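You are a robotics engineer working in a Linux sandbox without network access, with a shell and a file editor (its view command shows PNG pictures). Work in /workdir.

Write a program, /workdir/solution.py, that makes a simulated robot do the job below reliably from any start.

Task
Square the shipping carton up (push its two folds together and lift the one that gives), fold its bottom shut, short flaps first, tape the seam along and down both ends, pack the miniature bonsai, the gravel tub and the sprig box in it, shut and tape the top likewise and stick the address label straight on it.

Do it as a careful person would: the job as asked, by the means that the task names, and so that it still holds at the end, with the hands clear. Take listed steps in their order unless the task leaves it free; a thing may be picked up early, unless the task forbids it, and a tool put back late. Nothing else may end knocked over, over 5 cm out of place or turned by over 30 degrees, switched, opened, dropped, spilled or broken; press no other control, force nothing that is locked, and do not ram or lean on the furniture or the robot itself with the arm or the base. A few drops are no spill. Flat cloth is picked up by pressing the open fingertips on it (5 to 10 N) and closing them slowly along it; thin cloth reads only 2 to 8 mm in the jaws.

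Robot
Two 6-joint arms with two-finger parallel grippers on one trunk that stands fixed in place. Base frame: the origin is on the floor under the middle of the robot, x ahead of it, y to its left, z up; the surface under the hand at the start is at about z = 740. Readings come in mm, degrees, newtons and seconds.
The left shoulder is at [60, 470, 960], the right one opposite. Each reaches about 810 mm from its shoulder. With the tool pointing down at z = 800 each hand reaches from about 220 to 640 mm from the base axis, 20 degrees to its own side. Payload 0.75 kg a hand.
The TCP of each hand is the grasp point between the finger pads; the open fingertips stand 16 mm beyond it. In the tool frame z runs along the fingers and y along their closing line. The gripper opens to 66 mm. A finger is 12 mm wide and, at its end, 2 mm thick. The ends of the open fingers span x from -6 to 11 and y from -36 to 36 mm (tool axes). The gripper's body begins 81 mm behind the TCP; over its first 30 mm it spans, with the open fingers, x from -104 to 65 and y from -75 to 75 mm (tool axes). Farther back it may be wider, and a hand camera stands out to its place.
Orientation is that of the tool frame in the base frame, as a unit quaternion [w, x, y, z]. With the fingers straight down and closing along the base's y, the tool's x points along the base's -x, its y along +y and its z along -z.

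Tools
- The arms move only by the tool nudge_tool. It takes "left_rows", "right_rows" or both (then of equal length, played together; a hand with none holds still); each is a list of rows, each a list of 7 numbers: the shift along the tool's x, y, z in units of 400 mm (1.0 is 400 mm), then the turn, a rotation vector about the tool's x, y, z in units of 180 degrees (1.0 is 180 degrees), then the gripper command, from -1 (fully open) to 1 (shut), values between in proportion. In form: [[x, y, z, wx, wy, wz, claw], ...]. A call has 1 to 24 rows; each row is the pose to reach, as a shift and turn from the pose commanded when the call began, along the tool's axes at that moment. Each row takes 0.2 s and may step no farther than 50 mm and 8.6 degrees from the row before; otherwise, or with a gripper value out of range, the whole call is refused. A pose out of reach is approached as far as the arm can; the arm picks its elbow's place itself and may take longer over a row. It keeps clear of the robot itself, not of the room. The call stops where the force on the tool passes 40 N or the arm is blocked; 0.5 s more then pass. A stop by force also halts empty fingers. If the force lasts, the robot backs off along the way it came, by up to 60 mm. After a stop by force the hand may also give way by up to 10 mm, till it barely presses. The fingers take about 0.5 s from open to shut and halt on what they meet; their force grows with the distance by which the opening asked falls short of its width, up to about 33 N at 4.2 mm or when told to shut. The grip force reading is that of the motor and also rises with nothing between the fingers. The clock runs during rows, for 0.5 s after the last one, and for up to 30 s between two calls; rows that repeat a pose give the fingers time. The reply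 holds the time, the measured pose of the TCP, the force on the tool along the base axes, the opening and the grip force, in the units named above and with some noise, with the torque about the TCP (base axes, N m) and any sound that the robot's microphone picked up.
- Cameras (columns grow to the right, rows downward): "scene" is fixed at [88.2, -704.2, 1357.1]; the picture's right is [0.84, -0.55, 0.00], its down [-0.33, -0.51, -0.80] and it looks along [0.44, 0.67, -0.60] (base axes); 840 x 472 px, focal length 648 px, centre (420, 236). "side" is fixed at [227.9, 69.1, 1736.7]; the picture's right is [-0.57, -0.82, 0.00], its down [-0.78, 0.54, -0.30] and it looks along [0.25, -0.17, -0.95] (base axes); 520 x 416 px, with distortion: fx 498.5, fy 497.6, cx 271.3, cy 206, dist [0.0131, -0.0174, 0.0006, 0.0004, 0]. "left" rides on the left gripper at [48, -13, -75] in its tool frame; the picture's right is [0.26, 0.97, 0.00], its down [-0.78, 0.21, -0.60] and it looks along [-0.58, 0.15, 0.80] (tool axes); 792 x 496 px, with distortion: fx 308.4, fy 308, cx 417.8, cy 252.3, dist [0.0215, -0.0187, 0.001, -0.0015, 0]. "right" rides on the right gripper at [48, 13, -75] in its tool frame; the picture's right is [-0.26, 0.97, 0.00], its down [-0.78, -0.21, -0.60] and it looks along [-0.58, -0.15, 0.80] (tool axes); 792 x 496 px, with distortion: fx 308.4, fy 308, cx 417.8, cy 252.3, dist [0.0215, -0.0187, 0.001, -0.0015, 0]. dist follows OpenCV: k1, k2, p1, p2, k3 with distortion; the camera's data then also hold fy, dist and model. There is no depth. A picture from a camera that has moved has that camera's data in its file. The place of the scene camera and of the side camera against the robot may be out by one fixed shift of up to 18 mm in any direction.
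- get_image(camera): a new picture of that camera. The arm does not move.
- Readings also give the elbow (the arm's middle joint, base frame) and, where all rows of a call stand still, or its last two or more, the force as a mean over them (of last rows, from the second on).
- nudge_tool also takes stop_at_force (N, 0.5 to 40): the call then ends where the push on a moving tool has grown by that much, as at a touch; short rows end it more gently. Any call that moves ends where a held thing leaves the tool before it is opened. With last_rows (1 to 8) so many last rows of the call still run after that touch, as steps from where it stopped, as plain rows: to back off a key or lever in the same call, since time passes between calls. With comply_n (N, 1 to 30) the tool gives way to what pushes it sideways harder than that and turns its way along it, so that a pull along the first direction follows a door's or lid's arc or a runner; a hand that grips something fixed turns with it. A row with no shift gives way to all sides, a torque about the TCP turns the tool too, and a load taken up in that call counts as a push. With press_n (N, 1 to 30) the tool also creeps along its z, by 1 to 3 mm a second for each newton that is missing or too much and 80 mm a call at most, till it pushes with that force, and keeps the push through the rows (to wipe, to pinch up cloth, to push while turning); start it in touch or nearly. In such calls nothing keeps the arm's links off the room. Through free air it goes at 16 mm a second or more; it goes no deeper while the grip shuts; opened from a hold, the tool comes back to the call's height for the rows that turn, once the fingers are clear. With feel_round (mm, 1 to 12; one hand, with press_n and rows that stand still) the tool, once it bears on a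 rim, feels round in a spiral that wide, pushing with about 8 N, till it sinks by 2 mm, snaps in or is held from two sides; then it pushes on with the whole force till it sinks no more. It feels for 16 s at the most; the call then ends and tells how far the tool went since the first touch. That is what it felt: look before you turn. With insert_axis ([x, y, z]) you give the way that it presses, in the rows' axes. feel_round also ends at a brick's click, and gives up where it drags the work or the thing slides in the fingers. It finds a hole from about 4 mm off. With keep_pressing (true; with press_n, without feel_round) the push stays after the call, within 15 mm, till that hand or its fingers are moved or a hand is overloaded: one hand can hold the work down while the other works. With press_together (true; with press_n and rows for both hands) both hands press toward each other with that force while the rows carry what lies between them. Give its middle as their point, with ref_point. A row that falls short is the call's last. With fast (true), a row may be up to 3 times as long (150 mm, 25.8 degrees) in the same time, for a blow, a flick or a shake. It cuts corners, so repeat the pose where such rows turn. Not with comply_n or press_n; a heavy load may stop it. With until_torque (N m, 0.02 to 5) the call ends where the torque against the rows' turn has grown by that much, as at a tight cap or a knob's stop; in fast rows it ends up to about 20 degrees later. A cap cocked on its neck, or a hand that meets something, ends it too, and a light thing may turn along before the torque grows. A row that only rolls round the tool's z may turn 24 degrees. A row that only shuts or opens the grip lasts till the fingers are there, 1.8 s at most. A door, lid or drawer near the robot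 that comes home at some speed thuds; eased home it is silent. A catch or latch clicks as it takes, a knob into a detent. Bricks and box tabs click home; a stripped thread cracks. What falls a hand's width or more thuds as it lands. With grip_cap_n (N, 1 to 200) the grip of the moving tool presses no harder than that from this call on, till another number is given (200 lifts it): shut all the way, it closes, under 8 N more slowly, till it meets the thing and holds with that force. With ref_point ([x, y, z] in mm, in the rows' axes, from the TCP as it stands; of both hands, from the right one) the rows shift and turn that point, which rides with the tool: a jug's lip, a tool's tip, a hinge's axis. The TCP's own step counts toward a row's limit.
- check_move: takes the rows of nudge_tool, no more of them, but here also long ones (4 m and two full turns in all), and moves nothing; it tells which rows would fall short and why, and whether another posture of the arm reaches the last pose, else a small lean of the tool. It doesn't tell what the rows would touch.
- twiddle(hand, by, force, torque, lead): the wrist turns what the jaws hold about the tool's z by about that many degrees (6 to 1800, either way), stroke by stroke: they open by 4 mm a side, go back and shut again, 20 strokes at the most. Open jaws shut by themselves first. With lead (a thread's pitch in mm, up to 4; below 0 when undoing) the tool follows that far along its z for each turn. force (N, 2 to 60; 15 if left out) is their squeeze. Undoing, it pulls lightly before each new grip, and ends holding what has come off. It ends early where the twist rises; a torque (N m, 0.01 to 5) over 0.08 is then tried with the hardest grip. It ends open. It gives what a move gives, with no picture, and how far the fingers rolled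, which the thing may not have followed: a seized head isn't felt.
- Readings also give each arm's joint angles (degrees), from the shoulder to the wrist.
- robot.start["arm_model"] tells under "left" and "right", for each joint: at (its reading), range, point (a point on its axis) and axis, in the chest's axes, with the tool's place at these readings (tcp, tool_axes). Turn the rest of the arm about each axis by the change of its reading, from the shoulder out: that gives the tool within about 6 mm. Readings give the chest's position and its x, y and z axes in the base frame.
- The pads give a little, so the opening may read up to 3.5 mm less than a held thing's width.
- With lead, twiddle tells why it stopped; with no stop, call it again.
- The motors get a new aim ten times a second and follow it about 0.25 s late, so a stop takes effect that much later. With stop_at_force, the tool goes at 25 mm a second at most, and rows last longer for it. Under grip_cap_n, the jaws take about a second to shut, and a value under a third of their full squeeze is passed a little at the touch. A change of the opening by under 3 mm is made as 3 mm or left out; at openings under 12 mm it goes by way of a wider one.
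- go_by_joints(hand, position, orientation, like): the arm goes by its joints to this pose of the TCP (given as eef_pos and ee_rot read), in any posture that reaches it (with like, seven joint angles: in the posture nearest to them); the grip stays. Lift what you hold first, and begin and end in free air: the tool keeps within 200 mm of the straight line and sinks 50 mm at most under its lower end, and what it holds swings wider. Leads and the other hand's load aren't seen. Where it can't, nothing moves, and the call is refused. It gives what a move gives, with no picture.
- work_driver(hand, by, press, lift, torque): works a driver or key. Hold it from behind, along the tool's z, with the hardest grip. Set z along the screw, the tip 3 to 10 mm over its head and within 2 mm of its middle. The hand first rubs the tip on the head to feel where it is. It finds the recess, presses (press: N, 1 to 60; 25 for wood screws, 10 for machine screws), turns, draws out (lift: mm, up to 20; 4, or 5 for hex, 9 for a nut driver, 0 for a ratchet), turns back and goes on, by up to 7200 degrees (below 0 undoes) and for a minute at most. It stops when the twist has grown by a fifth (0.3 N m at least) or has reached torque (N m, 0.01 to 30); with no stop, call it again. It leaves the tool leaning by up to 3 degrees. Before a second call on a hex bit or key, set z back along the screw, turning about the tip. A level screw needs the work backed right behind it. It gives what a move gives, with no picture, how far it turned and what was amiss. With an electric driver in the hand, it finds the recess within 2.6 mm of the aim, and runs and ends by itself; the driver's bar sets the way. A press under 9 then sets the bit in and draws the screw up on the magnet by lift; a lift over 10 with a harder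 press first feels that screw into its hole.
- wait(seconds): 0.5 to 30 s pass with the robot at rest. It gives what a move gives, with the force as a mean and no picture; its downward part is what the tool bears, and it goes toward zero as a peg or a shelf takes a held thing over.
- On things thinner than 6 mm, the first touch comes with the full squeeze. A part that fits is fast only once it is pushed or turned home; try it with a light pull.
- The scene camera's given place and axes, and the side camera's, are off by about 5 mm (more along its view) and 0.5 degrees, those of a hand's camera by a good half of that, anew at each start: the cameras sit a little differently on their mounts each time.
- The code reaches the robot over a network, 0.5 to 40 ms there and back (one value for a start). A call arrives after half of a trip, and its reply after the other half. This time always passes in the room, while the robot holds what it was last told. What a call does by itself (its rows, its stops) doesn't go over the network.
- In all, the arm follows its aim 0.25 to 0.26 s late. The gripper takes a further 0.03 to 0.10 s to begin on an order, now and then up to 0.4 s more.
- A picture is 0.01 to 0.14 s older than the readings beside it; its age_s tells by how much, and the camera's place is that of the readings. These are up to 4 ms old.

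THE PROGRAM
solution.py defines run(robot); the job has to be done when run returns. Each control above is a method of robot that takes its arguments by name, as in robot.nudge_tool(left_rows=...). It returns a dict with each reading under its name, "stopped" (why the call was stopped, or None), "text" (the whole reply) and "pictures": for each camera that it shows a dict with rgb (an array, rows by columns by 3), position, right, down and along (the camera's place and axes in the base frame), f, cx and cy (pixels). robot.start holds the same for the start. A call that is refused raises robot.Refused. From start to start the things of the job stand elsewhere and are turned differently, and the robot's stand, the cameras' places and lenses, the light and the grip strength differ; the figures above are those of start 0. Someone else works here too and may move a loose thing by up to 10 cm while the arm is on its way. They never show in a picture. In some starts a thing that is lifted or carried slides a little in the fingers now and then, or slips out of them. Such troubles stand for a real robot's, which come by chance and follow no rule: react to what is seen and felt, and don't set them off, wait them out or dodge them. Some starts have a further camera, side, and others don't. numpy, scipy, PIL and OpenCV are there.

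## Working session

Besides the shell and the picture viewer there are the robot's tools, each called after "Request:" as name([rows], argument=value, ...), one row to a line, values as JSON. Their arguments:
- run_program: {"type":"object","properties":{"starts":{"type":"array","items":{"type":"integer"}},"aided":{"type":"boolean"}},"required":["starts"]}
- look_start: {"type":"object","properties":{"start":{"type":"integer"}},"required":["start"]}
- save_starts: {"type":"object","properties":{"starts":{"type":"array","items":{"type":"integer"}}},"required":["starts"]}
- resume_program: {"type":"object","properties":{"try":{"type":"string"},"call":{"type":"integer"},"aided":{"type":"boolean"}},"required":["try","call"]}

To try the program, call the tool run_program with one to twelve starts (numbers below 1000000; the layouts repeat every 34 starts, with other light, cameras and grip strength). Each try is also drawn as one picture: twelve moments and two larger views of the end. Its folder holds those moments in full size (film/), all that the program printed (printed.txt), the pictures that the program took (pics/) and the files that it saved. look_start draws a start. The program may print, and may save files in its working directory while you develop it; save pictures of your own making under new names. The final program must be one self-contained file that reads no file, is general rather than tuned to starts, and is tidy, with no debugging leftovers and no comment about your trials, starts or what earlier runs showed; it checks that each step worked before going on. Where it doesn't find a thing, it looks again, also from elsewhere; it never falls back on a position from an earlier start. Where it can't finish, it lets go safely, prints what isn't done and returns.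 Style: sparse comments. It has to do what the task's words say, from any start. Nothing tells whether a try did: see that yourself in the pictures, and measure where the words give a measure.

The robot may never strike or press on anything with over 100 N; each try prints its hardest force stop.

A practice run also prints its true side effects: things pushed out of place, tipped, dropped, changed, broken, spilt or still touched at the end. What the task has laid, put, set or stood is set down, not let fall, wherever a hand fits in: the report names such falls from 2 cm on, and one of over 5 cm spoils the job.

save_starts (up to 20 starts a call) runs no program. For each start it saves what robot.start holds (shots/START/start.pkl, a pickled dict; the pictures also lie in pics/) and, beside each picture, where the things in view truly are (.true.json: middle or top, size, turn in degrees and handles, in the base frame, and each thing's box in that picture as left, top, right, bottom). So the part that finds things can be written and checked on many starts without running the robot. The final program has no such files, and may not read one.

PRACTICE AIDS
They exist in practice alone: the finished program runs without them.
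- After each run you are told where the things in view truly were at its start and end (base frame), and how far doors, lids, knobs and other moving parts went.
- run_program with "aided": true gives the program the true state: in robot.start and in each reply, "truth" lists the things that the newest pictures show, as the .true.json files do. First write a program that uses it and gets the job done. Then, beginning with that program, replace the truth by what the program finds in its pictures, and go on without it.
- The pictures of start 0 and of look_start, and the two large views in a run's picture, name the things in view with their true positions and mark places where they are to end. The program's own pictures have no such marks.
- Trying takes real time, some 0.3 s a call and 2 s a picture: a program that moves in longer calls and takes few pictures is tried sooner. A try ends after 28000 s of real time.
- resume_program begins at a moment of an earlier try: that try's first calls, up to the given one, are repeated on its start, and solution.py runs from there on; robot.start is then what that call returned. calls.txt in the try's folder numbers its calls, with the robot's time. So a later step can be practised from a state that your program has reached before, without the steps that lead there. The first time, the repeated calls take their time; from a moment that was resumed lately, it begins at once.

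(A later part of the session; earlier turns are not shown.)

Request:
run_program(starts=[10,11,2,7,8,31,12,13], aided=true)

```text
start 10: the program ran to its end; ended at 1132 s after 896 calls; force stops 1, the hardest at 47 N; side effects: none; picture: runs/093_start10/film.png
truly, at the start (base frame, mm): shipping carton middle [461.0, -112.0, 742.0], turned -60.0 degrees; miniature bonsai middle [484.0, 85.0, 783.0], turned 89.0 degrees; shipping carton inside top [418.0, -136.0, 818.0], turned -60.0 degrees; gravel tub middle [493.0, 175.0, 771.0], turned 119.0 degrees; sprig box middle [387.0, 175.0, 757.0], turned -105.0 degrees; address label middle [647.0, 114.0, 815.0], turned -65.0 degrees; shipping carton left wall middle [444.0, -81.0, 748.0], turned to 2.0 degrees (shut 90.0, open 0.0); shipping carton left bottom flap middle [366.0, -126.0, 748.0], turned to 0.0 degrees (shut 90.0, open 0.0); shipping carton front bottom flap middle [380.0, -158.0, 742.0], turned to 0.0 degrees (shut 90.0, open 0.0); shipping carton left top flap middle [522.0, -37.0, 748.0], turned to 0.0 degrees (shut 90.0, open 0.0); shipping carton back bottom flap middle [454.0, -288.0, 751.0], turned to 0.0 degrees (shut 90.0, open 0.0); shipping carton front top flap middle [543.0, -65.0, 742.0], turned to 0.0 degrees (shut 90.0, open 0.0); label feeder middle [670.0, 125.0, 777.0], turned -65.0 degrees; shipping carton right bottom flap middle [474.0, -317.0, 744.0], turned to -0.0 degrees (shut 90.0, open 0.0); shipping carton back wall middle [535.0, -242.0, 751.0], turned to 178.0 degrees (shut 90.0, open 0.0); shipping carton right wall middle [553.0, -273.0, 744.0], turned to 2.0 degrees (shut 90.0, open 0.0)
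truly, at the end (base frame, mm): shipping carton middle [447.0, 102.0, 797.0], turned -91.0 degrees; miniature bonsai middle [368.0, 166.0, 773.0], turned 1.0 degrees; shipping carton inside top [370.0, 104.0, 748.0], turned -91.0 degrees; gravel tub middle [369.0, 49.0, 813.0], turned -135.0 degrees; sprig box middle [361.0, 56.0, 765.0], turned 58.0 degrees; address label middle [647.0, 114.0, 815.0], turned -65.0 degrees; shipping carton left top flap middle [372.0, 177.0, 862.0], turned to 70.5 degrees (shut 90.0, open 0.0); shipping carton left wall middle [372.0, 213.0, 797.0], turned to 88.2 degrees (shut 90.0, open 0.0); shipping carton back top flap middle [280.0, 101.0, 889.0], turned to -20.3 degrees (shut 90.0, open 0.0); red tape gun middle [557.0, -494.0, 769.0], turned 6.0 degrees; shipping carton front top flap middle [461.0, 102.0, 888.0], turned to -22.8 degrees (shut 90.0, open 0.0); shipping carton left bottom flap middle [372.0, 175.0, 745.0], turned to 89.7 degrees (shut 90.0, open 0.0); shipping carton back wall middle [293.0, 101.0, 797.0], turned to 91.8 degrees (shut 90.0, open 0.0); shipping carton back bottom flap middle [331.0, 100.0, 742.0], turned to 90.0 degrees (shut 90.0, open 0.0); shipping carton right top flap middle [368.0, -11.0, 887.0], turned to -1.4 degrees (shut 90.0, open 0.0); shipping carton front bottom flap middle [408.0, 103.0, 742.0], turned to 90.0 degrees (shut 90.0, open 0.0)
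truly, parts that move: shipping carton left wall turns from 90 (shut) to 0 (open) degrees: 2 at the start, 2 to 134 on the way, 88.2 at the end; shipping carton left bottom flap turns from 90 (shut) to 0 (open) degrees: 0 at the start, 0 to 141.3 on the way, 89.7 at the end; shipping carton front bottom flap turns from 90 (shut) to 0 (open) degrees: 0 at the start, -3.5 to 90.3 on the way, 90 at the end; shipping carton left top flap turns from 90 (shut) to 0 (open) degrees: 0 at the start, 0 to 137.4 on the way, 70.5 at the end; shipping carton back bottom flap turns from 90 (shut) to 0 (open) degrees: 0 at the start, -6.1 to 90.3 on the way, 90 at the end; shipping carton front top flap turns from 90 (shut) to 0 (open) degrees: 0 at the start, -45.3 to 2.3 on the way, -22.8 at the end; shipping carton right bottom flap turns from 90 (shut) to 0 (open) degrees: -0 at the start, -0.8 to 141.4 on the way, 89.7 at the end; shipping carton back wall turns from 90 (shut) to 0 (open) degrees: 178 at the start, 46 to 178 on the way, 91.8 at the end

start 11: the program ran to its end; ended at 1539 s after 1247 calls; force stops 0; side effects: none; picture: runs/093_start11/film.png
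truly, at the start (base frame, mm): shipping carton middle [500.0, -5.0, 742.0], turned -90.0 degrees; miniature bonsai middle [369.0, 172.0, 783.0], turned -42.0 degrees; shipping carton inside top [450.0, -5.0, 818.0], turned -90.0 degrees; gravel tub middle [516.0, 314.0, 771.0], turned -155.0 degrees; sprig box middle [372.0, 273.0, 757.0], turned 162.0 degrees; address label middle [605.0, 270.0, 815.0], turned -90.0 degrees; shipping carton front bottom flap middle [406.0, -5.0, 742.0], turned to 0.0 degrees (shut 90.0, open 0.0); shipping carton left bottom flap middle [410.0, 30.0, 748.0], turned to 0.0 degrees (shut 90.0, open 0.0); label feeder middle [631.0, 270.0, 777.0], turned -90.0 degrees; shipping carton back bottom flap middle [406.0, -155.0, 751.0], turned to 0.0 degrees (shut 90.0, open 0.0); shipping carton right bottom flap middle [410.0, -190.0, 744.0], turned to -0.0 degrees (shut 90.0, open 0.0); shipping carton left wall middle [500.0, 30.0, 748.0], turned to 2.0 degrees (shut 90.0, open 0.0); shipping carton back wall middle [500.0, -155.0, 751.0], turned to 178.0 degrees (shut 90.0, open 0.0); shipping carton right wall middle [500.0, -190.0, 744.0], turned to 2.0 degrees (shut 90.0, open 0.0); shipping carton left top flap middle [590.0, 30.0, 748.0], turned to 0.0 degrees (shut 90.0, open 0.0); shipping carton front top flap middle [594.0, -5.0, 742.0], turned to 0.0 degrees (shut 90.0, open 0.0)
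truly, at the end (base frame, mm): shipping carton middle [433.0, -119.0, 797.0], turned -49.0 degrees; miniature bonsai middle [384.0, -178.0, 788.0], turned 120.0 degrees; shipping carton inside top [375.0, -169.0, 748.0], turned -49.0 degrees; gravel tub middle [427.0, -230.0, 778.0], turned -166.0 degrees; sprig box middle [337.0, -124.0, 765.0], turned 130.0 degrees; address label middle [355.0, -182.0, 855.0], turned -140.0 degrees; shipping carton right top flap middle [423.0, -226.0, 849.0], turned to 90.0 degrees (shut 90.0, open 0.0); shipping carton back top flap middle [346.0, -195.0, 853.0], turned to 90.3 degrees (shut 90.0, open 0.0); shipping carton back wall middle [317.0, -220.0, 797.0], turned to 90.6 degrees (shut 90.0, open 0.0); shipping carton right wall middle [448.0, -254.0, 797.0], turned to 89.4 degrees (shut 90.0, open 0.0); shipping carton front top flap middle [404.0, -144.0, 853.0], turned to 90.2 degrees (shut 90.0, open 0.0); red tape gun middle [518.0, -406.0, 769.0], turned 10.0 degrees; shipping carton left top flap middle [327.0, -113.0, 849.0], turned to 90.0 degrees (shut 90.0, open 0.0); shipping carton back bottom flap middle [346.0, -195.0, 742.0], turned to 90.0 degrees (shut 90.0, open 0.0); shipping carton front bottom flap middle [404.0, -144.0, 742.0], turned to 90.0 degrees (shut 90.0, open 0.0); shipping carton left wall middle [302.0, -85.0, 797.0], turned to 89.4 degrees (shut 90.0, open 0.0)
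truly, parts that move: shipping carton front bottom flap turns from 90 (shut) to 0 (open) degrees: 0 at the start, -3.9 to 90.3 on the way, 90 at the end; shipping carton left bottom flap turns from 90 (shut) to 0 (open) degrees: 0 at the start, -0.2 to 140.9 on the way, 89.7 at the end; shipping carton back bottom flap turns from 90 (shut) to 0 (open) degrees: 0 at the start, -7.1 to 90.3 on the way, 90 at the end; shipping carton right bottom flap turns from 90 (shut) to 0 (open) degrees: -0 at the start, -0.3 to 141.6 on the way, 89.7 at the end; shipping carton left wall turns from 90 (shut) to 0 (open) degrees: 2 at the start, 2 to 134.3 on the way, 89.4 at the end; shipping carton back wall turns from 90 (shut) to 0 (open) degrees: 178 at the start, 45.7 to 178 on the way, 90.6 at the end; shipping carton right wall turns from 90 (shut) to 0 (open) degrees: 2 at the start, 2 to 134.3 on the way, 89.4 at the end; shipping carton left top flap turns from 90 (shut) to 0 (open) degrees: 0 at the start, 0 to 140.8 on the way, 90 at the end

start 2: the program ran to its end; ended at 1455 s after 1196 calls; force stops 0; side effects: none; picture: runs/093_start2/film.png
truly, at the start (base frame, mm): shipping carton middle [450.0, -105.0, 742.0], turned -90.0 degrees; miniature bonsai middle [560.0, 51.0, 783.0], turned 41.0 degrees; shipping carton inside top [400.0, -105.0, 818.0], turned -90.0 degrees; gravel tub middle [445.0, 232.0, 771.0], turned -13.0 degrees; sprig box middle [323.0, 105.0, 757.0], turned -154.0 degrees; address label middle [555.0, 170.0, 815.0], turned -90.0 degrees; shipping carton left bottom flap middle [360.0, -70.0, 748.0], turned to 0.0 degrees (shut 90.0, open 0.0); shipping carton front bottom flap middle [356.0, -105.0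, 742.0], turned to 0.0 degrees (shut 90.0, open 0.0); shipping carton left wall middle [450.0, -70.0, 748.0], turned to 2.0 degrees (shut 90.0, open 0.0); shipping carton back bottom flap middle [356.0, -255.0, 751.0], turned to 0.0 degrees (shut 90.0, open 0.0); shipping carton back wall middle [450.0, -255.0, 751.0], turned to 178.0 degrees (shut 90.0, open 0.0); shipping carton right bottom flap middle [360.0, -290.0, 744.0], turned to -0.0 degrees (shut 90.0, open 0.0); shipping carton left top flap middle [540.0, -70.0, 748.0], turned to 0.0 degrees (shut 90.0, open 0.0); shipping carton front top flap middle [544.0, -105.0, 742.0], turned to 0.0 degrees (shut 90.0, open 0.0); shipping carton right wall middle [450.0, -290.0, 744.0], turned to 2.0 degrees (shut 90.0, open 0.0); label feeder middle [581.0, 170.0, 777.0], turned -90.0 degrees
truly, at the end (base frame, mm): shipping carton middle [438.0, -121.0, 797.0], turned -44.0 degrees; miniature bonsai middle [392.0, -184.0, 786.0], turned -102.0 degrees; gravel tub middle [443.0, -232.0, 778.0], turned 149.0 degrees; sprig box middle [338.0, -134.0, 765.0], turned 133.0 degrees; address label middle [368.0, -190.0, 855.0], turned -135.0 degrees; shipping carton back top flap middle [358.0, -204.0, 853.0], turned to 90.2 degrees (shut 90.0, open 0.0); shipping carton right top flap middle [437.0, -228.0, 849.0], turned to 89.9 degrees (shut 90.0, open 0.0); shipping carton back wall middle [331.0, -232.0, 797.0], turned to 90.5 degrees (shut 90.0, open 0.0); shipping carton right wall middle [464.0, -255.0, 797.0], turned to 89.5 degrees (shut 90.0, open 0.0); red tape gun middle [469.0, -505.0, 769.0], turned 10.0 degrees; shipping carton front top flap middle [411.0, -148.0, 853.0], turned to 90.2 degrees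 (shut 90.0, open 0.0); shipping carton left top flap middle [332.0, -125.0, 849.0], turned to 89.9 degrees (shut 90.0, open 0.0); shipping carton back bottom flap middle [358.0, -204.0, 742.0], turned to 90.0 degrees (shut 90.0, open 0.0); shipping carton left wall middle [304.0, -98.0, 797.0], turned to 89.5 degrees (shut 90.0, open 0.0); shipping carton front bottom flap middle [411.0, -148.0, 742.0], turned to 90.0 degrees (shut 90.0, open 0.0); shipping carton left bottom flap middle [332.0, -125.0, 745.0], turned to 89.7 degrees (shut 90.0, open 0.0)
truly, parts that move: shipping carton left bottom flap turns from 90 (shut) to 0 (open) degrees: 0 at the start, 0 to 140.5 on the way, 89.7 at the end; shipping carton front bottom flap turns from 90 (shut) to 0 (open) degrees: 0 at the start, -3.9 to 90.3 on the way, 90 at the end; shipping carton left wall turns from 90 (shut) to 0 (open) degrees: 2 at the start, 2 to 133.7 on the way, 89.5 at the end; shipping carton back bottom flap turns from 90 (shut) to 0 (open) degrees: 0 at the start, -5.5 to 90.3 on the way, 90 at the end; shipping carton back wall turns from 90 (shut) to 0 (open) degrees: 178 at the start, 46.3 to 178 on the way, 90.5 at the end; shipping carton right bottom flap turns from 90 (shut) to 0 (open) degrees: -0 at the start, -2.3 to 140.9 on the way, 89.7 at the end; shipping carton left top flap turns from 90 (shut) to 0 (open) degrees: 0 at the start, 0 to 141.2 on the way, 89.9 at the end; shipping carton front top flap turns from 90 (shut) to 0 (open) degrees: 0 at the start, -45.2 to 90.3 on the way, 90.2 at the end

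start 7: the program ran to its end; ended at 1816 s after 1335 calls; force stops 0; side effects: none; picture: runs/093_start7/film.png
truly, at the start (base frame, mm): shipping carton middle [450.0, -55.0, 742.0], turned -90.0 degrees; miniature bonsai middle [456.0, 315.0, 783.0], turned -162.0 degrees; shipping carton inside top [400.0, -55.0, 818.0], turned -90.0 degrees; gravel tub middle [312.0, 283.0, 771.0], turned 174.0 degrees; sprig box middle [315.0, 152.0, 757.0], turned -12.0 degrees; address label middle [555.0, 220.0, 815.0], turned -90.0 degrees; shipping carton front bottom flap middle [356.0, -55.0, 742.0], turned to 0.0 degrees (shut 90.0, open 0.0); shipping carton left bottom flap middle [360.0, -20.0, 748.0], turned to 0.0 degrees (shut 90.0, open 0.0); shipping carton back bottom flap middle [356.0, -205.0, 751.0], turned to 0.0 degrees (shut 90.0, open 0.0); shipping carton left wall middle [450.0, -20.0, 748.0], turned to 2.0 degrees (shut 90.0, open 0.0); shipping carton back wall middle [450.0, -205.0, 751.0], turned to 178.0 degrees (shut 90.0, open 0.0); label feeder middle [581.0, 220.0, 777.0], turned -90.0 degrees; shipping carton left top flap middle [540.0, -20.0, 748.0], turned to 0.0 degrees (shut 90.0, open 0.0); shipping carton front top flap middle [544.0, -55.0, 742.0], turned to 0.0 degrees (shut 90.0, open 0.0); shipping carton back top flap middle [544.0, -205.0, 751.0], turned to 0.0 degrees (shut 90.0, open 0.0); red tape gun middle [464.0, -456.0, 769.0], turned 10.0 degrees
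truly, at the end (base frame, mm): shipping carton middle [437.0, -126.0, 797.0], turned -48.0 degrees; miniature bonsai middle [387.0, -185.0, 786.0], turned -15.0 degrees; shipping carton inside top [380.0, -178.0, 748.0], turned -48.0 degrees; gravel tub middle [432.0, -235.0, 778.0], turned -75.0 degrees; sprig box middle [337.0, -133.0, 765.0], turned -50.0 degrees; address label middle [363.0, -188.0, 855.0], turned -138.0 degrees; shipping carton right top flap middle [430.0, -233.0, 849.0], turned to 90.0 degrees (shut 90.0, open 0.0); shipping carton back top flap middle [352.0, -205.0, 853.0], turned to 90.3 degrees (shut 90.0, open 0.0); shipping carton back wall middle [324.0, -230.0, 797.0], turned to 90.6 degrees (shut 90.0, open 0.0); red tape gun middle [470.0, -456.0, 769.0], turned 10.0 degrees; shipping carton right wall middle [456.0, -261.0, 797.0], turned to 89.4 degrees (shut 90.0, open 0.0); shipping carton front top flap middle [409.0, -152.0, 853.0], turned to 90.2 degrees (shut 90.0, open 0.0); shipping carton left top flap middle [331.0, -123.0, 849.0], turned to 90.0 degrees (shut 90.0, open 0.0); shipping carton back bottom flap middle [352.0, -205.0, 742.0], turned to 90.0 degrees (shut 90.0, open 0.0); shipping carton left wall middle [305.0, -96.0, 797.0], turned to 89.4 degrees (shut 90.0, open 0.0); label feeder middle [581.0, 220.0, 777.0], turned -90.0 degrees
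truly, parts that move: shipping carton front bottom flap turns from 90 (shut) to 0 (open) degrees: 0 at the start, -4.1 to 90.3 on the way, 90 at the end; shipping carton left bottom flap turns from 90 (shut) to 0 (open) degrees: 0 at the start, 0 to 141.5 on the way, 89.7 at the end; shipping carton back bottom flap turns from 90 (shut) to 0 (open) degrees: 0 at the start, -6.2 to 90.3 on the way, 90 at the end; shipping carton left wall turns from 90 (shut) to 0 (open) degrees: 2 at the start, 2 to 134.5 on the way, 89.4 at the end; shipping carton back wall turns from 90 (shut) to 0 (open) degrees: 178 at the start, 45.5 to 178 on the way, 90.6 at the end; shipping carton left top flap turns from 90 (shut) to 0 (open) degrees: 0 at the start, 0 to 141.5 on the way, 90 at the end; shipping carton front top flap turns from 90 (shut) to 0 (open) degrees: 0 at the start, -45.4 to 90.3 on the way, 90.2 at the end; shipping carton back top flap turns from 90 (shut) to 0 (open) degrees: 0 at the start, -44.8 to 90.3 on the way, 90.3 at the end

start 8: the program ran to its end; ended at 1218 s after 1078 calls; force stops 0; side effects: none; picture: runs/093_start8/film.png
truly, at the start (base frame, mm): shipping carton middle [420.0, -168.0, 742.0], turned -91.0 degrees; miniature bonsai middle [497.0, 26.0, 783.0], turned -38.0 degrees; shipping carton inside top [371.0, -167.0, 818.0], turned -91.0 degrees; gravel tub middle [311.0, -4.0, 771.0], turned -116.0 degrees; sprig box middle [422.0, 232.0, 757.0], turned 98.0 degrees; address label middle [531.0, 196.0, 815.0], turned -62.0 degrees; shipping carton back wall middle [419.0, -317.0, 751.0], turned to 178.0 degrees (shut 90.0, open 0.0); shipping carton left wall middle [421.0, -132.0, 748.0], turned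 to 2.0 degrees (shut 90.0, open 0.0); shipping carton front bottom flap middle [327.0, -166.0, 742.0], turned to 0.0 degrees (shut 90.0, open 0.0); shipping carton back bottom flap middle [325.0, -316.0, 751.0], turned to 0.0 degrees (shut 90.0, open 0.0); shipping carton left bottom flap middle [331.0, -131.0, 748.0], turned to 0.0 degrees (shut 90.0, open 0.0); shipping carton front top flap middle [514.0, -169.0, 742.0], turned to 0.0 degrees (shut 90.0, open 0.0); shipping carton back top flap middle [512.0, -319.0, 751.0], turned to 0.0 degrees (shut 90.0, open 0.0); shipping carton left top flap middle [511.0, -134.0, 748.0], turned to 0.0 degrees (shut 90.0, open 0.0); medium roof middle [660.0, 835.0, 749.0], turned -90.0 degrees
truly, at the end (base frame, mm): shipping carton middle [430.0, -118.0, 797.0], turned -48.0 degrees; miniature bonsai middle [379.0, -175.0, 786.0], turned 142.0 degrees; shipping carton inside top [373.0, -169.0, 748.0], turned -48.0 degrees; gravel tub middle [427.0, -227.0, 778.0], turned 68.0 degrees; sprig box middle [329.0, -123.0, 765.0], turned 130.0 degrees; address label middle [352.0, -179.0, 855.0], turned -138.0 degrees; shipping carton right top flap middle [422.0, -224.0, 849.0], turned to 89.9 degrees (shut 90.0, open 0.0); shipping carton back top flap middle [345.0, -196.0, 853.0], turned to 90.2 degrees (shut 90.0, open 0.0); shipping carton back wall middle [316.0, -221.0, 797.0], turned to 90.5 degrees (shut 90.0, open 0.0); shipping carton right wall middle [448.0, -253.0, 797.0], turned to 89.5 degrees (shut 90.0, open 0.0); shipping carton front top flap middle [401.0, -143.0, 853.0], turned to 90.2 degrees (shut 90.0, open 0.0); shipping carton left top flap middle [324.0, -115.0, 849.0], turned to 89.9 degrees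 (shut 90.0, open 0.0); shipping carton back bottom flap middle [345.0, -196.0, 742.0], turned to 90.0 degrees (shut 90.0, open 0.0); label feeder middle [554.0, 208.0, 777.0], turned -62.0 degrees; shipping carton front bottom flap middle [401.0, -143.0, 742.0], turned to 90.0 degrees (shut 90.0, open 0.0); shipping carton left wall middle [298.0, -87.0, 797.0], turned to 89.5 degrees (shut 90.0, open 0.0)
truly, parts that move: shipping carton back wall turns from 90 (shut) to 0 (open) degrees: 178 at the start, 45.4 to 178 on the way, 90.5 at the end; shipping carton left wall turns from 90 (shut) to 0 (open) degrees: 2 at the start, 2 to 134.6 on the way, 89.5 at the end; shipping carton front bottom flap turns from 90 (shut) to 0 (open) degrees: 0 at the start, -3.2 to 90 on the way, 90 at the end; shipping carton back bottom flap turns from 90 (shut) to 0 (open) degrees: 0 at the start, -4.7 to 90.3 on the way, 90 at the end; shipping carton left bottom flap turns from 90 (shut) to 0 (open) degrees: 0 at the start, 0 to 141.4 on the way, 89.7 at the end; shipping carton front top flap turns from 90 (shut) to 0 (open) degrees: 0 at the start, -44.8 to 90.3 on the way, 90.2 at the end; shipping carton back top flap turns from 90 (shut) to 0 (open) degrees: 0 at the start, -44.7 to 90.3 on the way, 90.2 at the end; shipping carton left top flap turns from 90 (shut) to 0 (open) degrees: 0 at the start, -1.3 to 141.2 on the way, 89.9 at the end

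start 31: the program ran to its end; ended at 1494 s after 1222 calls; force stops 0; side effects: none; picture: runs/093_start31/film.png
truly, at the start (base frame, mm): shipping carton middle [509.0, -148.0, 742.0], turned -102.0 degrees; miniature bonsai middle [559.0, 267.0, 783.0], turned 58.0 degrees; shipping carton inside top [461.0, -138.0, 818.0], turned -102.0 degrees; gravel tub middle [400.0, 54.0, 771.0], turned 128.0 degrees; sprig box middle [517.0, 74.0, 757.0], turned -148.0 degrees; address label middle [673.0, 162.0, 815.0], turned -81.0 degrees; shipping carton back bottom flap middle [386.0, -275.0, 751.0], turned to 0.0 degrees (shut 90.0, open 0.0); shipping carton front bottom flap middle [417.0, -128.0, 742.0], turned to 0.0 degrees (shut 90.0, open 0.0); shipping carton left bottom flap middle [428.0, -95.0, 748.0], turned to 0.0 degrees (shut 90.0, open 0.0); shipping carton back wall middle [478.0, -294.0, 751.0], turned to 178.0 degrees (shut 90.0, open 0.0); shipping carton left wall middle [516.0, -113.0, 748.0], turned to 2.0 degrees (shut 90.0, open 0.0)
truly, at the end (base frame, mm): shipping carton middle [491.0, -126.0, 797.0], turned -49.0 degrees; miniature bonsai middle [439.0, -185.0, 786.0], turned -150.0 degrees; shipping carton inside top [433.0, -177.0, 748.0], turned -49.0 degrees; gravel tub middle [486.0, -233.0, 778.0], turned -59.0 degrees; sprig box middle [390.0, -131.0, 765.0], turned 128.0 degrees; address label middle [413.0, -189.0, 855.0], turned -139.0 degrees; shipping carton back top flap middle [405.0, -203.0, 853.0], turned to 90.3 degrees (shut 90.0, open 0.0); shipping carton right top flap middle [482.0, -233.0, 849.0], turned to 90.0 degrees (shut 90.0, open 0.0); shipping carton back wall middle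 [376.0, -229.0, 797.0], turned to 90.7 degrees (shut 90.0, open 0.0); shipping carton right wall middle [507.0, -261.0, 797.0], turned to 89.3 degrees (shut 90.0, open 0.0); shipping carton front top flap middle [462.0, -151.0, 853.0], turned to 90.2 degrees (shut 90.0, open 0.0); shipping carton left top flap middle [385.0, -122.0, 849.0], turned to 90.0 degrees (shut 90.0, open 0.0); shipping carton back bottom flap middle [405.0, -203.0, 742.0], turned to 90.0 degrees (shut 90.0, open 0.0); red tape gun middle [593.0, -513.0, 769.0], turned 3.0 degrees; shipping carton left wall middle [360.0, -93.0, 797.0], turned to 89.3 degrees (shut 90.0, open 0.0); shipping carton front bottom flap middle [462.0, -151.0, 742.0], turned to 90.0 degrees (shut 90.0, open 0.0)
truly, parts that move: shipping carton back bottom flap turns from 90 (shut) to 0 (open) degrees: 0 at the start, -5.5 to 90.3 on the way, 90 at the end; shipping carton front bottom flap turns from 90 (shut) to 0 (open) degrees: 0 at the start, -3.9 to 90.3 on the way, 90 at the end; shipping carton left bottom flap turns from 90 (shut) to 0 (open) degrees: 0 at the start, 0 to 141 on the way, 89.7 at the end; shipping carton back wall turns from 90 (shut) to 0 (open) degrees: 178 at the start, 46.9 to 178 on the way, 90.7 at the end; shipping carton left wall turns from 90 (shut) to 0 (open) degrees: 2 at the start, 2 to 133.1 on the way, 89.3 at the end; shipping carton back top flap turns from 90 (shut) to 0 (open) degrees: 0 at the start, -45.3 to 90.3 on the way, 90.3 at the end; shipping carton front top flap turns from 90 (shut) to 0 (open) degrees: 0 at the start, -44.7 to 90.3 on the way, 90.2 at the end; shipping carton left top flap turns from 90 (shut) to 0 (open) degrees: 0 at the start, -1.5 to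 140.9 on the way, 90 at the end

start 12: the program ran to its end; ended at 931 s after 640 calls; force stops 0; side effects: none; picture: runs/093_start12/film.png
truly, at the start (base frame, mm): shipping carton middle [382.0, -193.0, 742.0], turned -58.0 degrees; miniature bonsai middle [443.0, 36.0, 783.0], turned -106.0 degrees; shipping carton inside top [340.0, -219.0, 818.0], turned -58.0 degrees; gravel tub middle [455.0, 123.0, 771.0], turned -158.0 degrees; sprig box middle [337.0, 117.0, 757.0], turned -10.0 degrees; address label middle [597.0, 153.0, 815.0], turned -120.0 degrees; shipping carton left bottom flap middle [287.0, -211.0, 748.0], turned to 0.0 degrees (shut 90.0, open 0.0); shipping carton left wall middle [364.0, -163.0, 748.0], turned to 2.0 degrees (shut 90.0, open 0.0); shipping carton front bottom flap middle [302.0, -243.0, 742.0], turned to 0.0 degrees (shut 90.0, open 0.0); shipping carton left top flap middle [440.0, -116.0, 748.0], turned to 0.0 degrees (shut 90.0, open 0.0); shipping carton front top flap middle [462.0, -144.0, 742.0], turned to 0.0 degrees (shut 90.0, open 0.0); shipping carton back bottom flap middle [381.0, -370.0, 751.0], turned to 0.0 degrees (shut 90.0, open 0.0); shipping carton back wall middle [461.0, -321.0, 751.0], turned to 178.0 degrees (shut 90.0, open 0.0); shipping carton right bottom flap middle [403.0, -398.0, 744.0], turned to -0.0 degrees (shut 90.0, open 0.0); shipping carton right wall middle [480.0, -351.0, 744.0], turned to 2.0 degrees (shut 90.0, open 0.0); shipping carton back top flap middle [541.0, -271.0, 751.0], turned to 0.0 degrees (shut 90.0, open 0.0)
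truly, at the end (base frame, mm): shipping carton middle [323.0, -214.0, 871.0], turned -47.0 degrees; miniature bonsai middle [548.0, 321.0, 783.0], turned -75.0 degrees; shipping carton inside top [379.0, -162.0, 921.0], turned -47.0 degrees; gravel tub middle [446.0, 318.0, 771.0], turned -138.0 degrees; sprig box middle [335.0, 315.0, 757.0], turned 12.0 degrees; address label middle [597.0, 153.0, 815.0], turned -120.0 degrees; shipping carton front bottom flap middle [345.0, -193.0, 950.0], turned to 53.3 degrees (shut 90.0, open 0.0); shipping carton right bottom flap middle [433.0, -217.0, 924.0], turned to 88.8 degrees (shut 90.0, open 0.0); shipping carton right wall middle [458.0, -246.0, 871.0], turned to 87.4 degrees (shut 90.0, open 0.0); shipping carton back bottom flap middle [417.0, -135.0, 950.0], turned to 53.1 degrees (shut 90.0, open 0.0); shipping carton left bottom flap middle [330.0, -112.0, 924.0], turned to 88.9 degrees (shut 90.0, open 0.0); shipping carton front top flap middle [324.0, -214.0, 778.0], turned to 1.3 degrees (shut 90.0, open 0.0); shipping carton right top flap middle [458.0, -246.0, 782.0], turned to 0.1 degrees (shut 90.0, open 0.0); shipping carton back wall middle [439.0, -114.0, 871.0], turned to 92.6 degrees (shut 90.0, open 0.0); shipping carton left wall middle [305.0, -83.0, 871.0], turned to 87.4 degrees (shut 90.0, open 0.0); red tape gun middle [554.0, -603.0, 767.0], turned 32.0 degrees
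truly, parts that move: shipping carton left bottom flap turns from 90 (shut) to 0 (open) degrees: 0 at the start, 0 to 141 on the way, 88.9 at the end; shipping carton left wall turns from 90 (shut) to 0 (open) degrees: 2 at the start, 2 to 133.9 on the way, 87.4 at the end; shipping carton front bottom flap turns from 90 (shut) to 0 (open) degrees: 0 at the start, -1.2 to 90.3 on the way, 53.3 at the end; shipping carton left top flap turns from 90 (shut) to 0 (open) degrees: 0 at the start, 0 to 0.1 on the way, 0.1 at the end; shipping carton front top flap turns from 90 (shut) to 0 (open) degrees: 0 at the start, -0.2 to 2.8 on the way, 1.3 at the end; shipping carton back bottom flap turns from 90 (shut) to 0 (open) degrees: 0 at the start, -6.9 to 90.3 on the way, 53.1 at the end; shipping carton back wall turns from 90 (shut) to 0 (open) degrees: 178 at the start, 46.1 to 178 on the way, 92.6 at the end; shipping carton right bottom flap turns from 90 (shut) to 0 (open) degrees: -0 at the start, -3.3 to 121.9 on the way, 88.8 at the end

start 13: the program ran to its end; ended at 2036 s after 1417 calls; force stops 0; side effects: none; picture: runs/093_start13/film.png
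truly, at the start (base frame, mm): shipping carton middle [502.0, -24.0, 742.0], turned -97.0 degrees; miniature bonsai middle [481.0, 183.0, 783.0], turned -5.0 degrees; shipping carton inside top [453.0, -19.0, 818.0], turned -97.0 degrees; gravel tub middle [566.0, 172.0, 771.0], turned -169.0 degrees; sprig box middle [383.0, 285.0, 757.0], turned 50.0 degrees; address label middle [536.0, 313.0, 815.0], turned -61.0 degrees; shipping carton back bottom flap middle [391.0, -162.0, 751.0], turned to 0.0 degrees (shut 90.0, open 0.0); shipping carton front bottom flap middle [409.0, -13.0, 742.0], turned to 0.0 degrees (shut 90.0, open 0.0); shipping carton left bottom flap middle [417.0, 21.0, 748.0], turned to 0.0 degrees (shut 90.0, open 0.0); shipping carton back wall middle [485.0, -173.0, 751.0], turned to 178.0 degrees (shut 90.0, open 0.0); shipping carton left wall middle [506.0, 11.0, 748.0], turned to 2.0 degrees (shut 90.0, open 0.0); shipping carton back top flap middle [578.0, -184.0, 751.0], turned to 0.0 degrees (shut 90.0, open 0.0); shipping carton front top flap middle [595.0, -35.0, 742.0], turned to 0.0 degrees (shut 90.0, open 0.0); shipping carton left top flap middle [595.0, 0.0, 748.0], turned to 0.0 degrees (shut 90.0, open 0.0); label feeder middle [559.0, 326.0, 777.0], turned -61.0 degrees; red tape gun middle [586.0, -394.0, 769.0], turned 0.0 degrees
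truly, at the end (base frame, mm): shipping carton middle [441.0, -118.0, 797.0], turned -48.0 degrees; miniature bonsai middle [390.0, -175.0, 786.0], turned 147.0 degrees; gravel tub middle [435.0, -220.0, 778.0], turned -68.0 degrees; sprig box middle [340.0, -123.0, 765.0], turned -48.0 degrees; address label middle [536.0, 313.0, 815.0], turned -61.0 degrees; shipping carton right top flap middle [434.0, -225.0, 849.0], turned to 90.0 degrees (shut 90.0, open 0.0); shipping carton back top flap middle [356.0, -197.0, 853.0], turned to 90.3 degrees (shut 90.0, open 0.0); shipping carton back wall middle [328.0, -223.0, 797.0], turned to 90.6 degrees (shut 90.0, open 0.0); shipping carton right wall middle [459.0, -253.0, 797.0], turned to 89.4 degrees (shut 90.0, open 0.0); shipping carton front top flap middle [412.0, -144.0, 853.0], turned to 90.3 degrees (shut 90.0, open 0.0); shipping carton left top flap middle [335.0, -116.0, 849.0], turned to 90.0 degrees (shut 90.0, open 0.0); label feeder middle [559.0, 326.0, 777.0], turned -61.0 degrees; shipping carton back bottom flap middle [356.0, -197.0, 742.0], turned to 90.0 degrees (shut 90.0, open 0.0); shipping carton left wall middle [309.0, -88.0, 797.0], turned to 89.4 degrees (shut 90.0, open 0.0); shipping carton front bottom flap middle [412.0, -144.0, 742.0], turned to 90.0 degrees (shut 90.0, open 0.0); shipping carton left bottom flap middle [335.0, -116.0, 745.0], turned to 89.7 degrees (shut 90.0, open 0.0)
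truly, parts that move: shipping carton back bottom flap turns from 90 (shut) to 0 (open) degrees: 0 at the start, -5.3 to 90.3 on the way, 90 at the end; shipping carton front bottom flap turns from 90 (shut) to 0 (open) degrees: 0 at the start, -3.7 to 90.3 on the way, 90 at the end; shipping carton left bottom flap turns from 90 (shut) to 0 (open) degrees: 0 at the start, -0.1 to 140.5 on the way, 89.7 at the end; shipping carton back wall turns from 90 (shut) to 0 (open) degrees: 178 at the start, 47.2 to 178 on the way, 90.6 at the end; shipping carton left wall turns from 90 (shut) to 0 (open) degrees: 2 at the start, 2 to 132.8 on the way, 89.4 at the end; shipping carton back top flap turns from 90 (shut) to 0 (open) degrees: 0 at the start, -44.7 to 90.3 on the way, 90.3 at the end; shipping carton front top flap turns from 90 (shut) to 0 (open) degrees: 0 at the start, -45.6 to 90.3 on the way, 90.3 at the end; shipping carton left top flap turns from 90 (shut) to 0 (open) degrees: 0 at the start, -0.5 to 141.2 on the way, 90 at the end
```

```bash
cd /workdir && ls && wc -l src/*.py && cat out && cat bd
```

```text
__pycache__
bak
bd
dev
last
mk
mo
out
pics
runs
shots
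solution.py
src
start0
tmp
   112 src/a_kin.py
   176 src/b_rig.py
   235 src/c_see.py
   142 src/d_find.py
    69 src/e_plan.py
    96 src/f_clear.py
   111 src/g_flaps.py
   107 src/h_square.py
   113 src/i_tape.py
    37 src/j_turn.py
    59 src/k_pack.py
    46 src/l_label.py
    61 src/y_run.py
  1364 total
#!/bin/bash
# out [run prefix] [grep pattern]
n=${1:-$(ls runs | tail -1 | cut -c1-3)}; for d in runs/$n*; do echo "# $d"; grep -v '^ *$' $d/out.txt | grep -E "${2:-.}" | cut -c1-${3:-200}; done
#!/usr/bin/env python3
# bd [last step] [run first-step]   builds the dev solution
import sys,glob,pickle,base64,os
os.chdir('/workdir'); a=sys.argv[1:]; last=int(a[0]) if a else 99; st=''; off=first=0
if len(a)>1:
    d=sorted(glob.glob(f'runs/{a[1]}*'))[0]; first=int(a[2]); off,raw=pickle.load(open(d+'/state.pkl','rb'))[first]; st=base64.b64encode(raw).decode(); print('resume',os.path.basename(d),'call',off)
src=''.join(open(x).read() for x in sorted(glob.glob('src/[a-y]_*.py')))+f'\nSTATE={st!r}; OFFSET={off}; FIRST={first}; LAST={last}\n'+open('dev/hook.py').read()
compile(src,'solution.py','exec'); open('solution.py','w').write(src)
```

```bash
cd /workdir && for s in 10 12 13; do echo "=== $s"; ./out 093_start$s 'Trouble|^[a-z_]+:[0-9]|review|Not done|packed, t|label -?[0-9]|not found' 200 | head -30; done
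```

```text
=== 10
# runs/093_start10
Trouble in the step "pack the items": the sprig box was missed
pack_all:1257 pack:1248 take:760
642 review <378,76,-94.4 s91.8B 55,0.1,-19.9,-21> 97 |T 383,78 y-94 t90 kt-20 ft-20 lt52 lw88
Trouble in the step "pack the items": stopped in row 1 (left hand): the force on the tool passed its limit at 47 N (the readings are from after the stop); the commanded pose is now the measured one
pack_all:1257 pack:1251 set_down:764 move:214 play:208
767 review <365,100,-91.5 s91.8B 55,-0.9,-20,-23> 95 |T 370,102 y-91 t90 kt-20 ft-23 lt71 lw88 rt-2
Trouble in the step "pack the items": stopped in row 12 (left hand): the held thing left the tool; the commanded pose is now the measured one
pack_all:1257 pack:1251 move:214 play:208
813 review <365,99,-91.5 s91.9B 55,-0.9,-19.8,-23> 97 |T 370,102 y-91 t90 kt-20 ft-23 lt70 lw88 rt-1
819 not found bonsai 264,-46,0 25 264,-46,0 0 3,3,3 |T 368,166,773 y1 t90
822 not found bonsai 309,174,0 5.1 309,174,0 0 3,3,3 |T 368,166,773 y1 t90
825 not found bonsai 495,-545,0 12.7 501,-545,-0.4 55 1.6,1.2,7.5 |T 368,166,773 y1 t90
828 not found bonsai 495,-545,0 12.7 501,-545,-0.2 55 1.6,1.2,7.5 |T 368,166,773 y1 t90
831 not found bonsai 310,75,0 12.7 310,75,0 0 10,10,8 |T 368,166,773 y1 t90
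834 not found bonsai 220,-295,0 25 220,-295,0 0 10,10,8 |T 368,166,773 y1 t90
837 not found bonsai 220,-295,0 25 220,-295,0 0 10,10,8 |T 368,166,773 y1 t90
840 not found bonsai 250,-285,0 25 250,-285,0 0 10,10,8 |T 368,166,773 y1 t90
Trouble in the step "pack the items": the bonsai was not found
recover:1347 find:599
861 review <364,100,-91.4 s91.9B 55,-0.9,-19.4,-23> 96 |T 370,102 y-91 t90 kt-20 ft-23 lt70 lw88 rt-1
867 not found bonsai 264,-46,0 25 264,-46,0 0 3,3,3 |T 368,166,773 y1 t90
870 not found bonsai 309,174,0 13 309,174,0 0 3,3,3 |T 368,166,773 y1 t90
873 not found bonsai 495,-545,0 12.7 501,-545,-0.1 55 1.6,1.2,7.5 |T 368,166,773 y1 t90
876 not found bonsai 495,-545,0 12.7 501,-545,-0.4 55 1.6,1.2,7.5 |T 368,166,773 y1 t90
879 not found bonsai 495,-545,0 12.7 501,-545,-0.1 48 1.6,1.2,7.4 |T 368,166,773 y1 t90
882 not found bonsai 265,-50,0 25 265,-50,0 0 10,10,8 |T 368,166,773 y1 t90
885 not found bonsai 225,-300,0 25 225,-300,0 0 10,10,8 |T 368,166,773 y1 t90
888 not found bonsai 240,-295,0 25 240,-295,0 0 10,10,8 |T 368,166,773 y1 t90
Trouble in the step "pack the items": the bonsai was not found
=== 12
# runs/093_start12
56 not found label 940,-595,-50 45 936,-601,-37 100 8.3,6,3.6 |T 597,153,815 y-120 t0
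59 not found label 415,415,-45 44 415,415,-45 0 10,10,8 |T 597,153,815 y-120 t0
62 not found label 415,415,-50 46 415,415,-50 0 10,10,8 |T 597,153,815 y-120 t0
65 not found label 895,-325,-45 34 893,-326,-31 91 2.7,3.1,2.3 |T 597,153,815 y-120 t0
68 not found label 900,-290,-135 35 896,-290,-140 60 2.8,2.2,3.5 |T 597,153,815 y-120 t0
71 not found label 915,-535,-115 35 915,-535,-115 0 10,10,8 |T 597,153,815 y-120 t0
74 not found label 885,-445,-55 37 885,-445,-55 0 10,10,8 |T 597,153,815 y-120 t0
Trouble in the step "find the things": the label was not found
survey:664 find:599
Trouble in the step "tape the bottom": stopped in row 6 (right hand): the held thing left the tool; the commanded pose is now the measured one
tape:1320 lay_tape:1151 travel:287 play:208
473 review <377,-173,-47.6 s87.4 90,90,53,53> 98 |T 381,-164 y-47 t90 kb53 fb53 ft1 lb89 lw87 rb89
476 not found tape gun 526,-682,52 3.2 527,-679,54 10.6 3,3,3 |T 631,-650,767 y48 t174
479 not found tape gun 611,-672,8 -8.4 621,-662,21 44 3,3,3 |T 631,-651,767 y48 t176
482 not found tape gun 530,325,-40 14.6 530,325,-40 0 10,10,8 |T 630,-650,767 y48 t176
485 not found tape gun 520,315,-20 1.1 519,311,-22 4.5 1.5,4.8,7.1 |T 629,-650,767 y47 t176
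488 not found tape gun 805,-615,12 4.7 805,-615,12 0 10,10,8 |T 628,-649,767 y47 t176
491 not found tape gun 635,-675,-16 6.7 635,-675,-16 0 10,10,8 |T 627,-649,767 y47 t176
494 not found tape gun 635,-675,-16 7.1 635,-675,-16 0 10,10,8 |T -
497 not found tape gun 635,-680,-4 8.1 635,-680,-4 0 10,10,8 |T 624,-647,767 y46 t175
Trouble in the step "tape the bottom": the tape gun was not found
recover:1347 find:599
518 review <376,-173,-47.5 s87.3 90,90,53,53> 97 |T 381,-164 y-47 t90 kb53 fb53 ft1 lb89 lw87 rb89
521 not found tape gun 491,-682,40 8.7 488,-679,48 14 3,3,3 |T 608,-639,767 y43 t175
524 not found tape gun 491,-682,40 0 491,-683,41 8.8 3,3,3 |T 606,-638,767 y43 t174
527 not found tape gun 525,325,-40 13.3 523,332,-37 7.6 3,4.8,7.1 |T 606,-637,768 y43 t174
530 not found tape gun 515,320,-24 0.2 516,314,-27 5.3 1.6,4.7,7.1 |T 605,-637,767 y42 t175
533 not found tape gun 480,-680,12 4.2 480,-680,12 0 10,10,8 |T 604,-636,767 y42 t174
536 not found tape gun 590,-675,-24 2.9 590,-675,-24 0 10,10,8 |T 603,-636,767 y42 t175
=== 13
# runs/093_start13
Trouble in the step "fold the top flaps": the left short flap does not stay down
fold_flaps:1314 fold_short_flaps:889
813 review <346,89,-98.3 s92.5B 56,94,-21,-21> 95 |T 344,94 y-98 t90 kt-21 ft-21 lt86 lw87 rt65
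Trouble in the step "fold the top flaps": the left short flap does not stay down
fold_flaps:1314 fold_short_flaps:889
899 review <336,80,-96.8 s92.6B 56,94,-21,-21> 94 |T 334,84 y-96 t90 kt-21 ft-21 lt86 lw87 rt66
Trouble in the step "fold the top flaps": the left short flap does not stay down
fold_flaps:1314 fold_short_flaps:889
989 review <326,72,-94.8 s92.5B 56,94,-21,-21> 96 |T 324,76 y-94 t90 kt-21 ft-21 lt86 lw87 rt66
Trouble in the step "tape the top": the right hand cannot reach [ 402. -186. 1053.]
tape:1320 lay_tape:1154 tape_seam:1140 through:1116 play:185 commands:161
1250 review <384,-175,-48.1 s90.5B 90,90,90,86> 93 |T 384,-170 y-48 t90 kt90 ft90 lt90 lw89 rt90
1253 not found tape gun 407,-260,36 0 407,-260,36 0 3,3,3 |T 647,-479,767 y-166 t176
1256 not found tape gun 407,-295,60 -6.6 407,-295,60 0 3,3,3 |T 648,-480,767 y-166 t176
1259 not found tape gun 475,-150,-36 0 475,-150,-36 0 10,10,8 |T 649,-482,767 y-166 t174
1262 not found tape gun 900,-150,44 0 900,-150,44 0 10,10,8 |T 649,-481,767 y-167 t176
1265 not found tape gun 710,-430,20 26 704,-429,22 12.1 2.9,2.8,1.7 |T 650,-484,767 y-167 t175
1268 not found tape gun 280,-240,16 0 280,-240,16 0 10,10,8 |T 650,-485,768 y-167 t174
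1271 not found tape gun 495,-505,-12 0 495,-505,-12 0 10,10,8 |T -
1274 not found tape gun 840,-475,-28 0 840,-475,-28 0 10,10,8 |T 652,-487,768 y-167 t174
Trouble in the step "tape the top": the tape gun was not found
recover:1347 find:599
1295 review <385,-175,-48.2 s90.6B 80,90,86,85> 96 |T 384,-170 y-48 t90 kt90 ft90 lt90 lw89 rt90
1298 not found tape gun 412,-255,12 0 412,-255,12 0 3,3,3 |T 660,-502,768 y-169 t174
1301 not found tape gun 407,-295,60 -6.5 407,-295,60 0 3,3,3 |T 661,-503,767 y-170 t175
1304 not found tape gun 440,-155,16 0 440,-155,16 0 10,10,8 |T 662,-502,767 y-170 t176
1307 not found tape gun 655,-125,60 0 655,-125,60 0 10,10,8 |T 662,-505,767 y-170 t175
1310 not found tape gun 720,-445,24 20 716,-454,20 11.1 3,2.7,1.8 |T 663,-505,767 y-170 t176
1313 not found tape gun 380,-300,-32 0 380,-300,-32 0 10,10,8 |T 664,-506,767 y-170 t176
```

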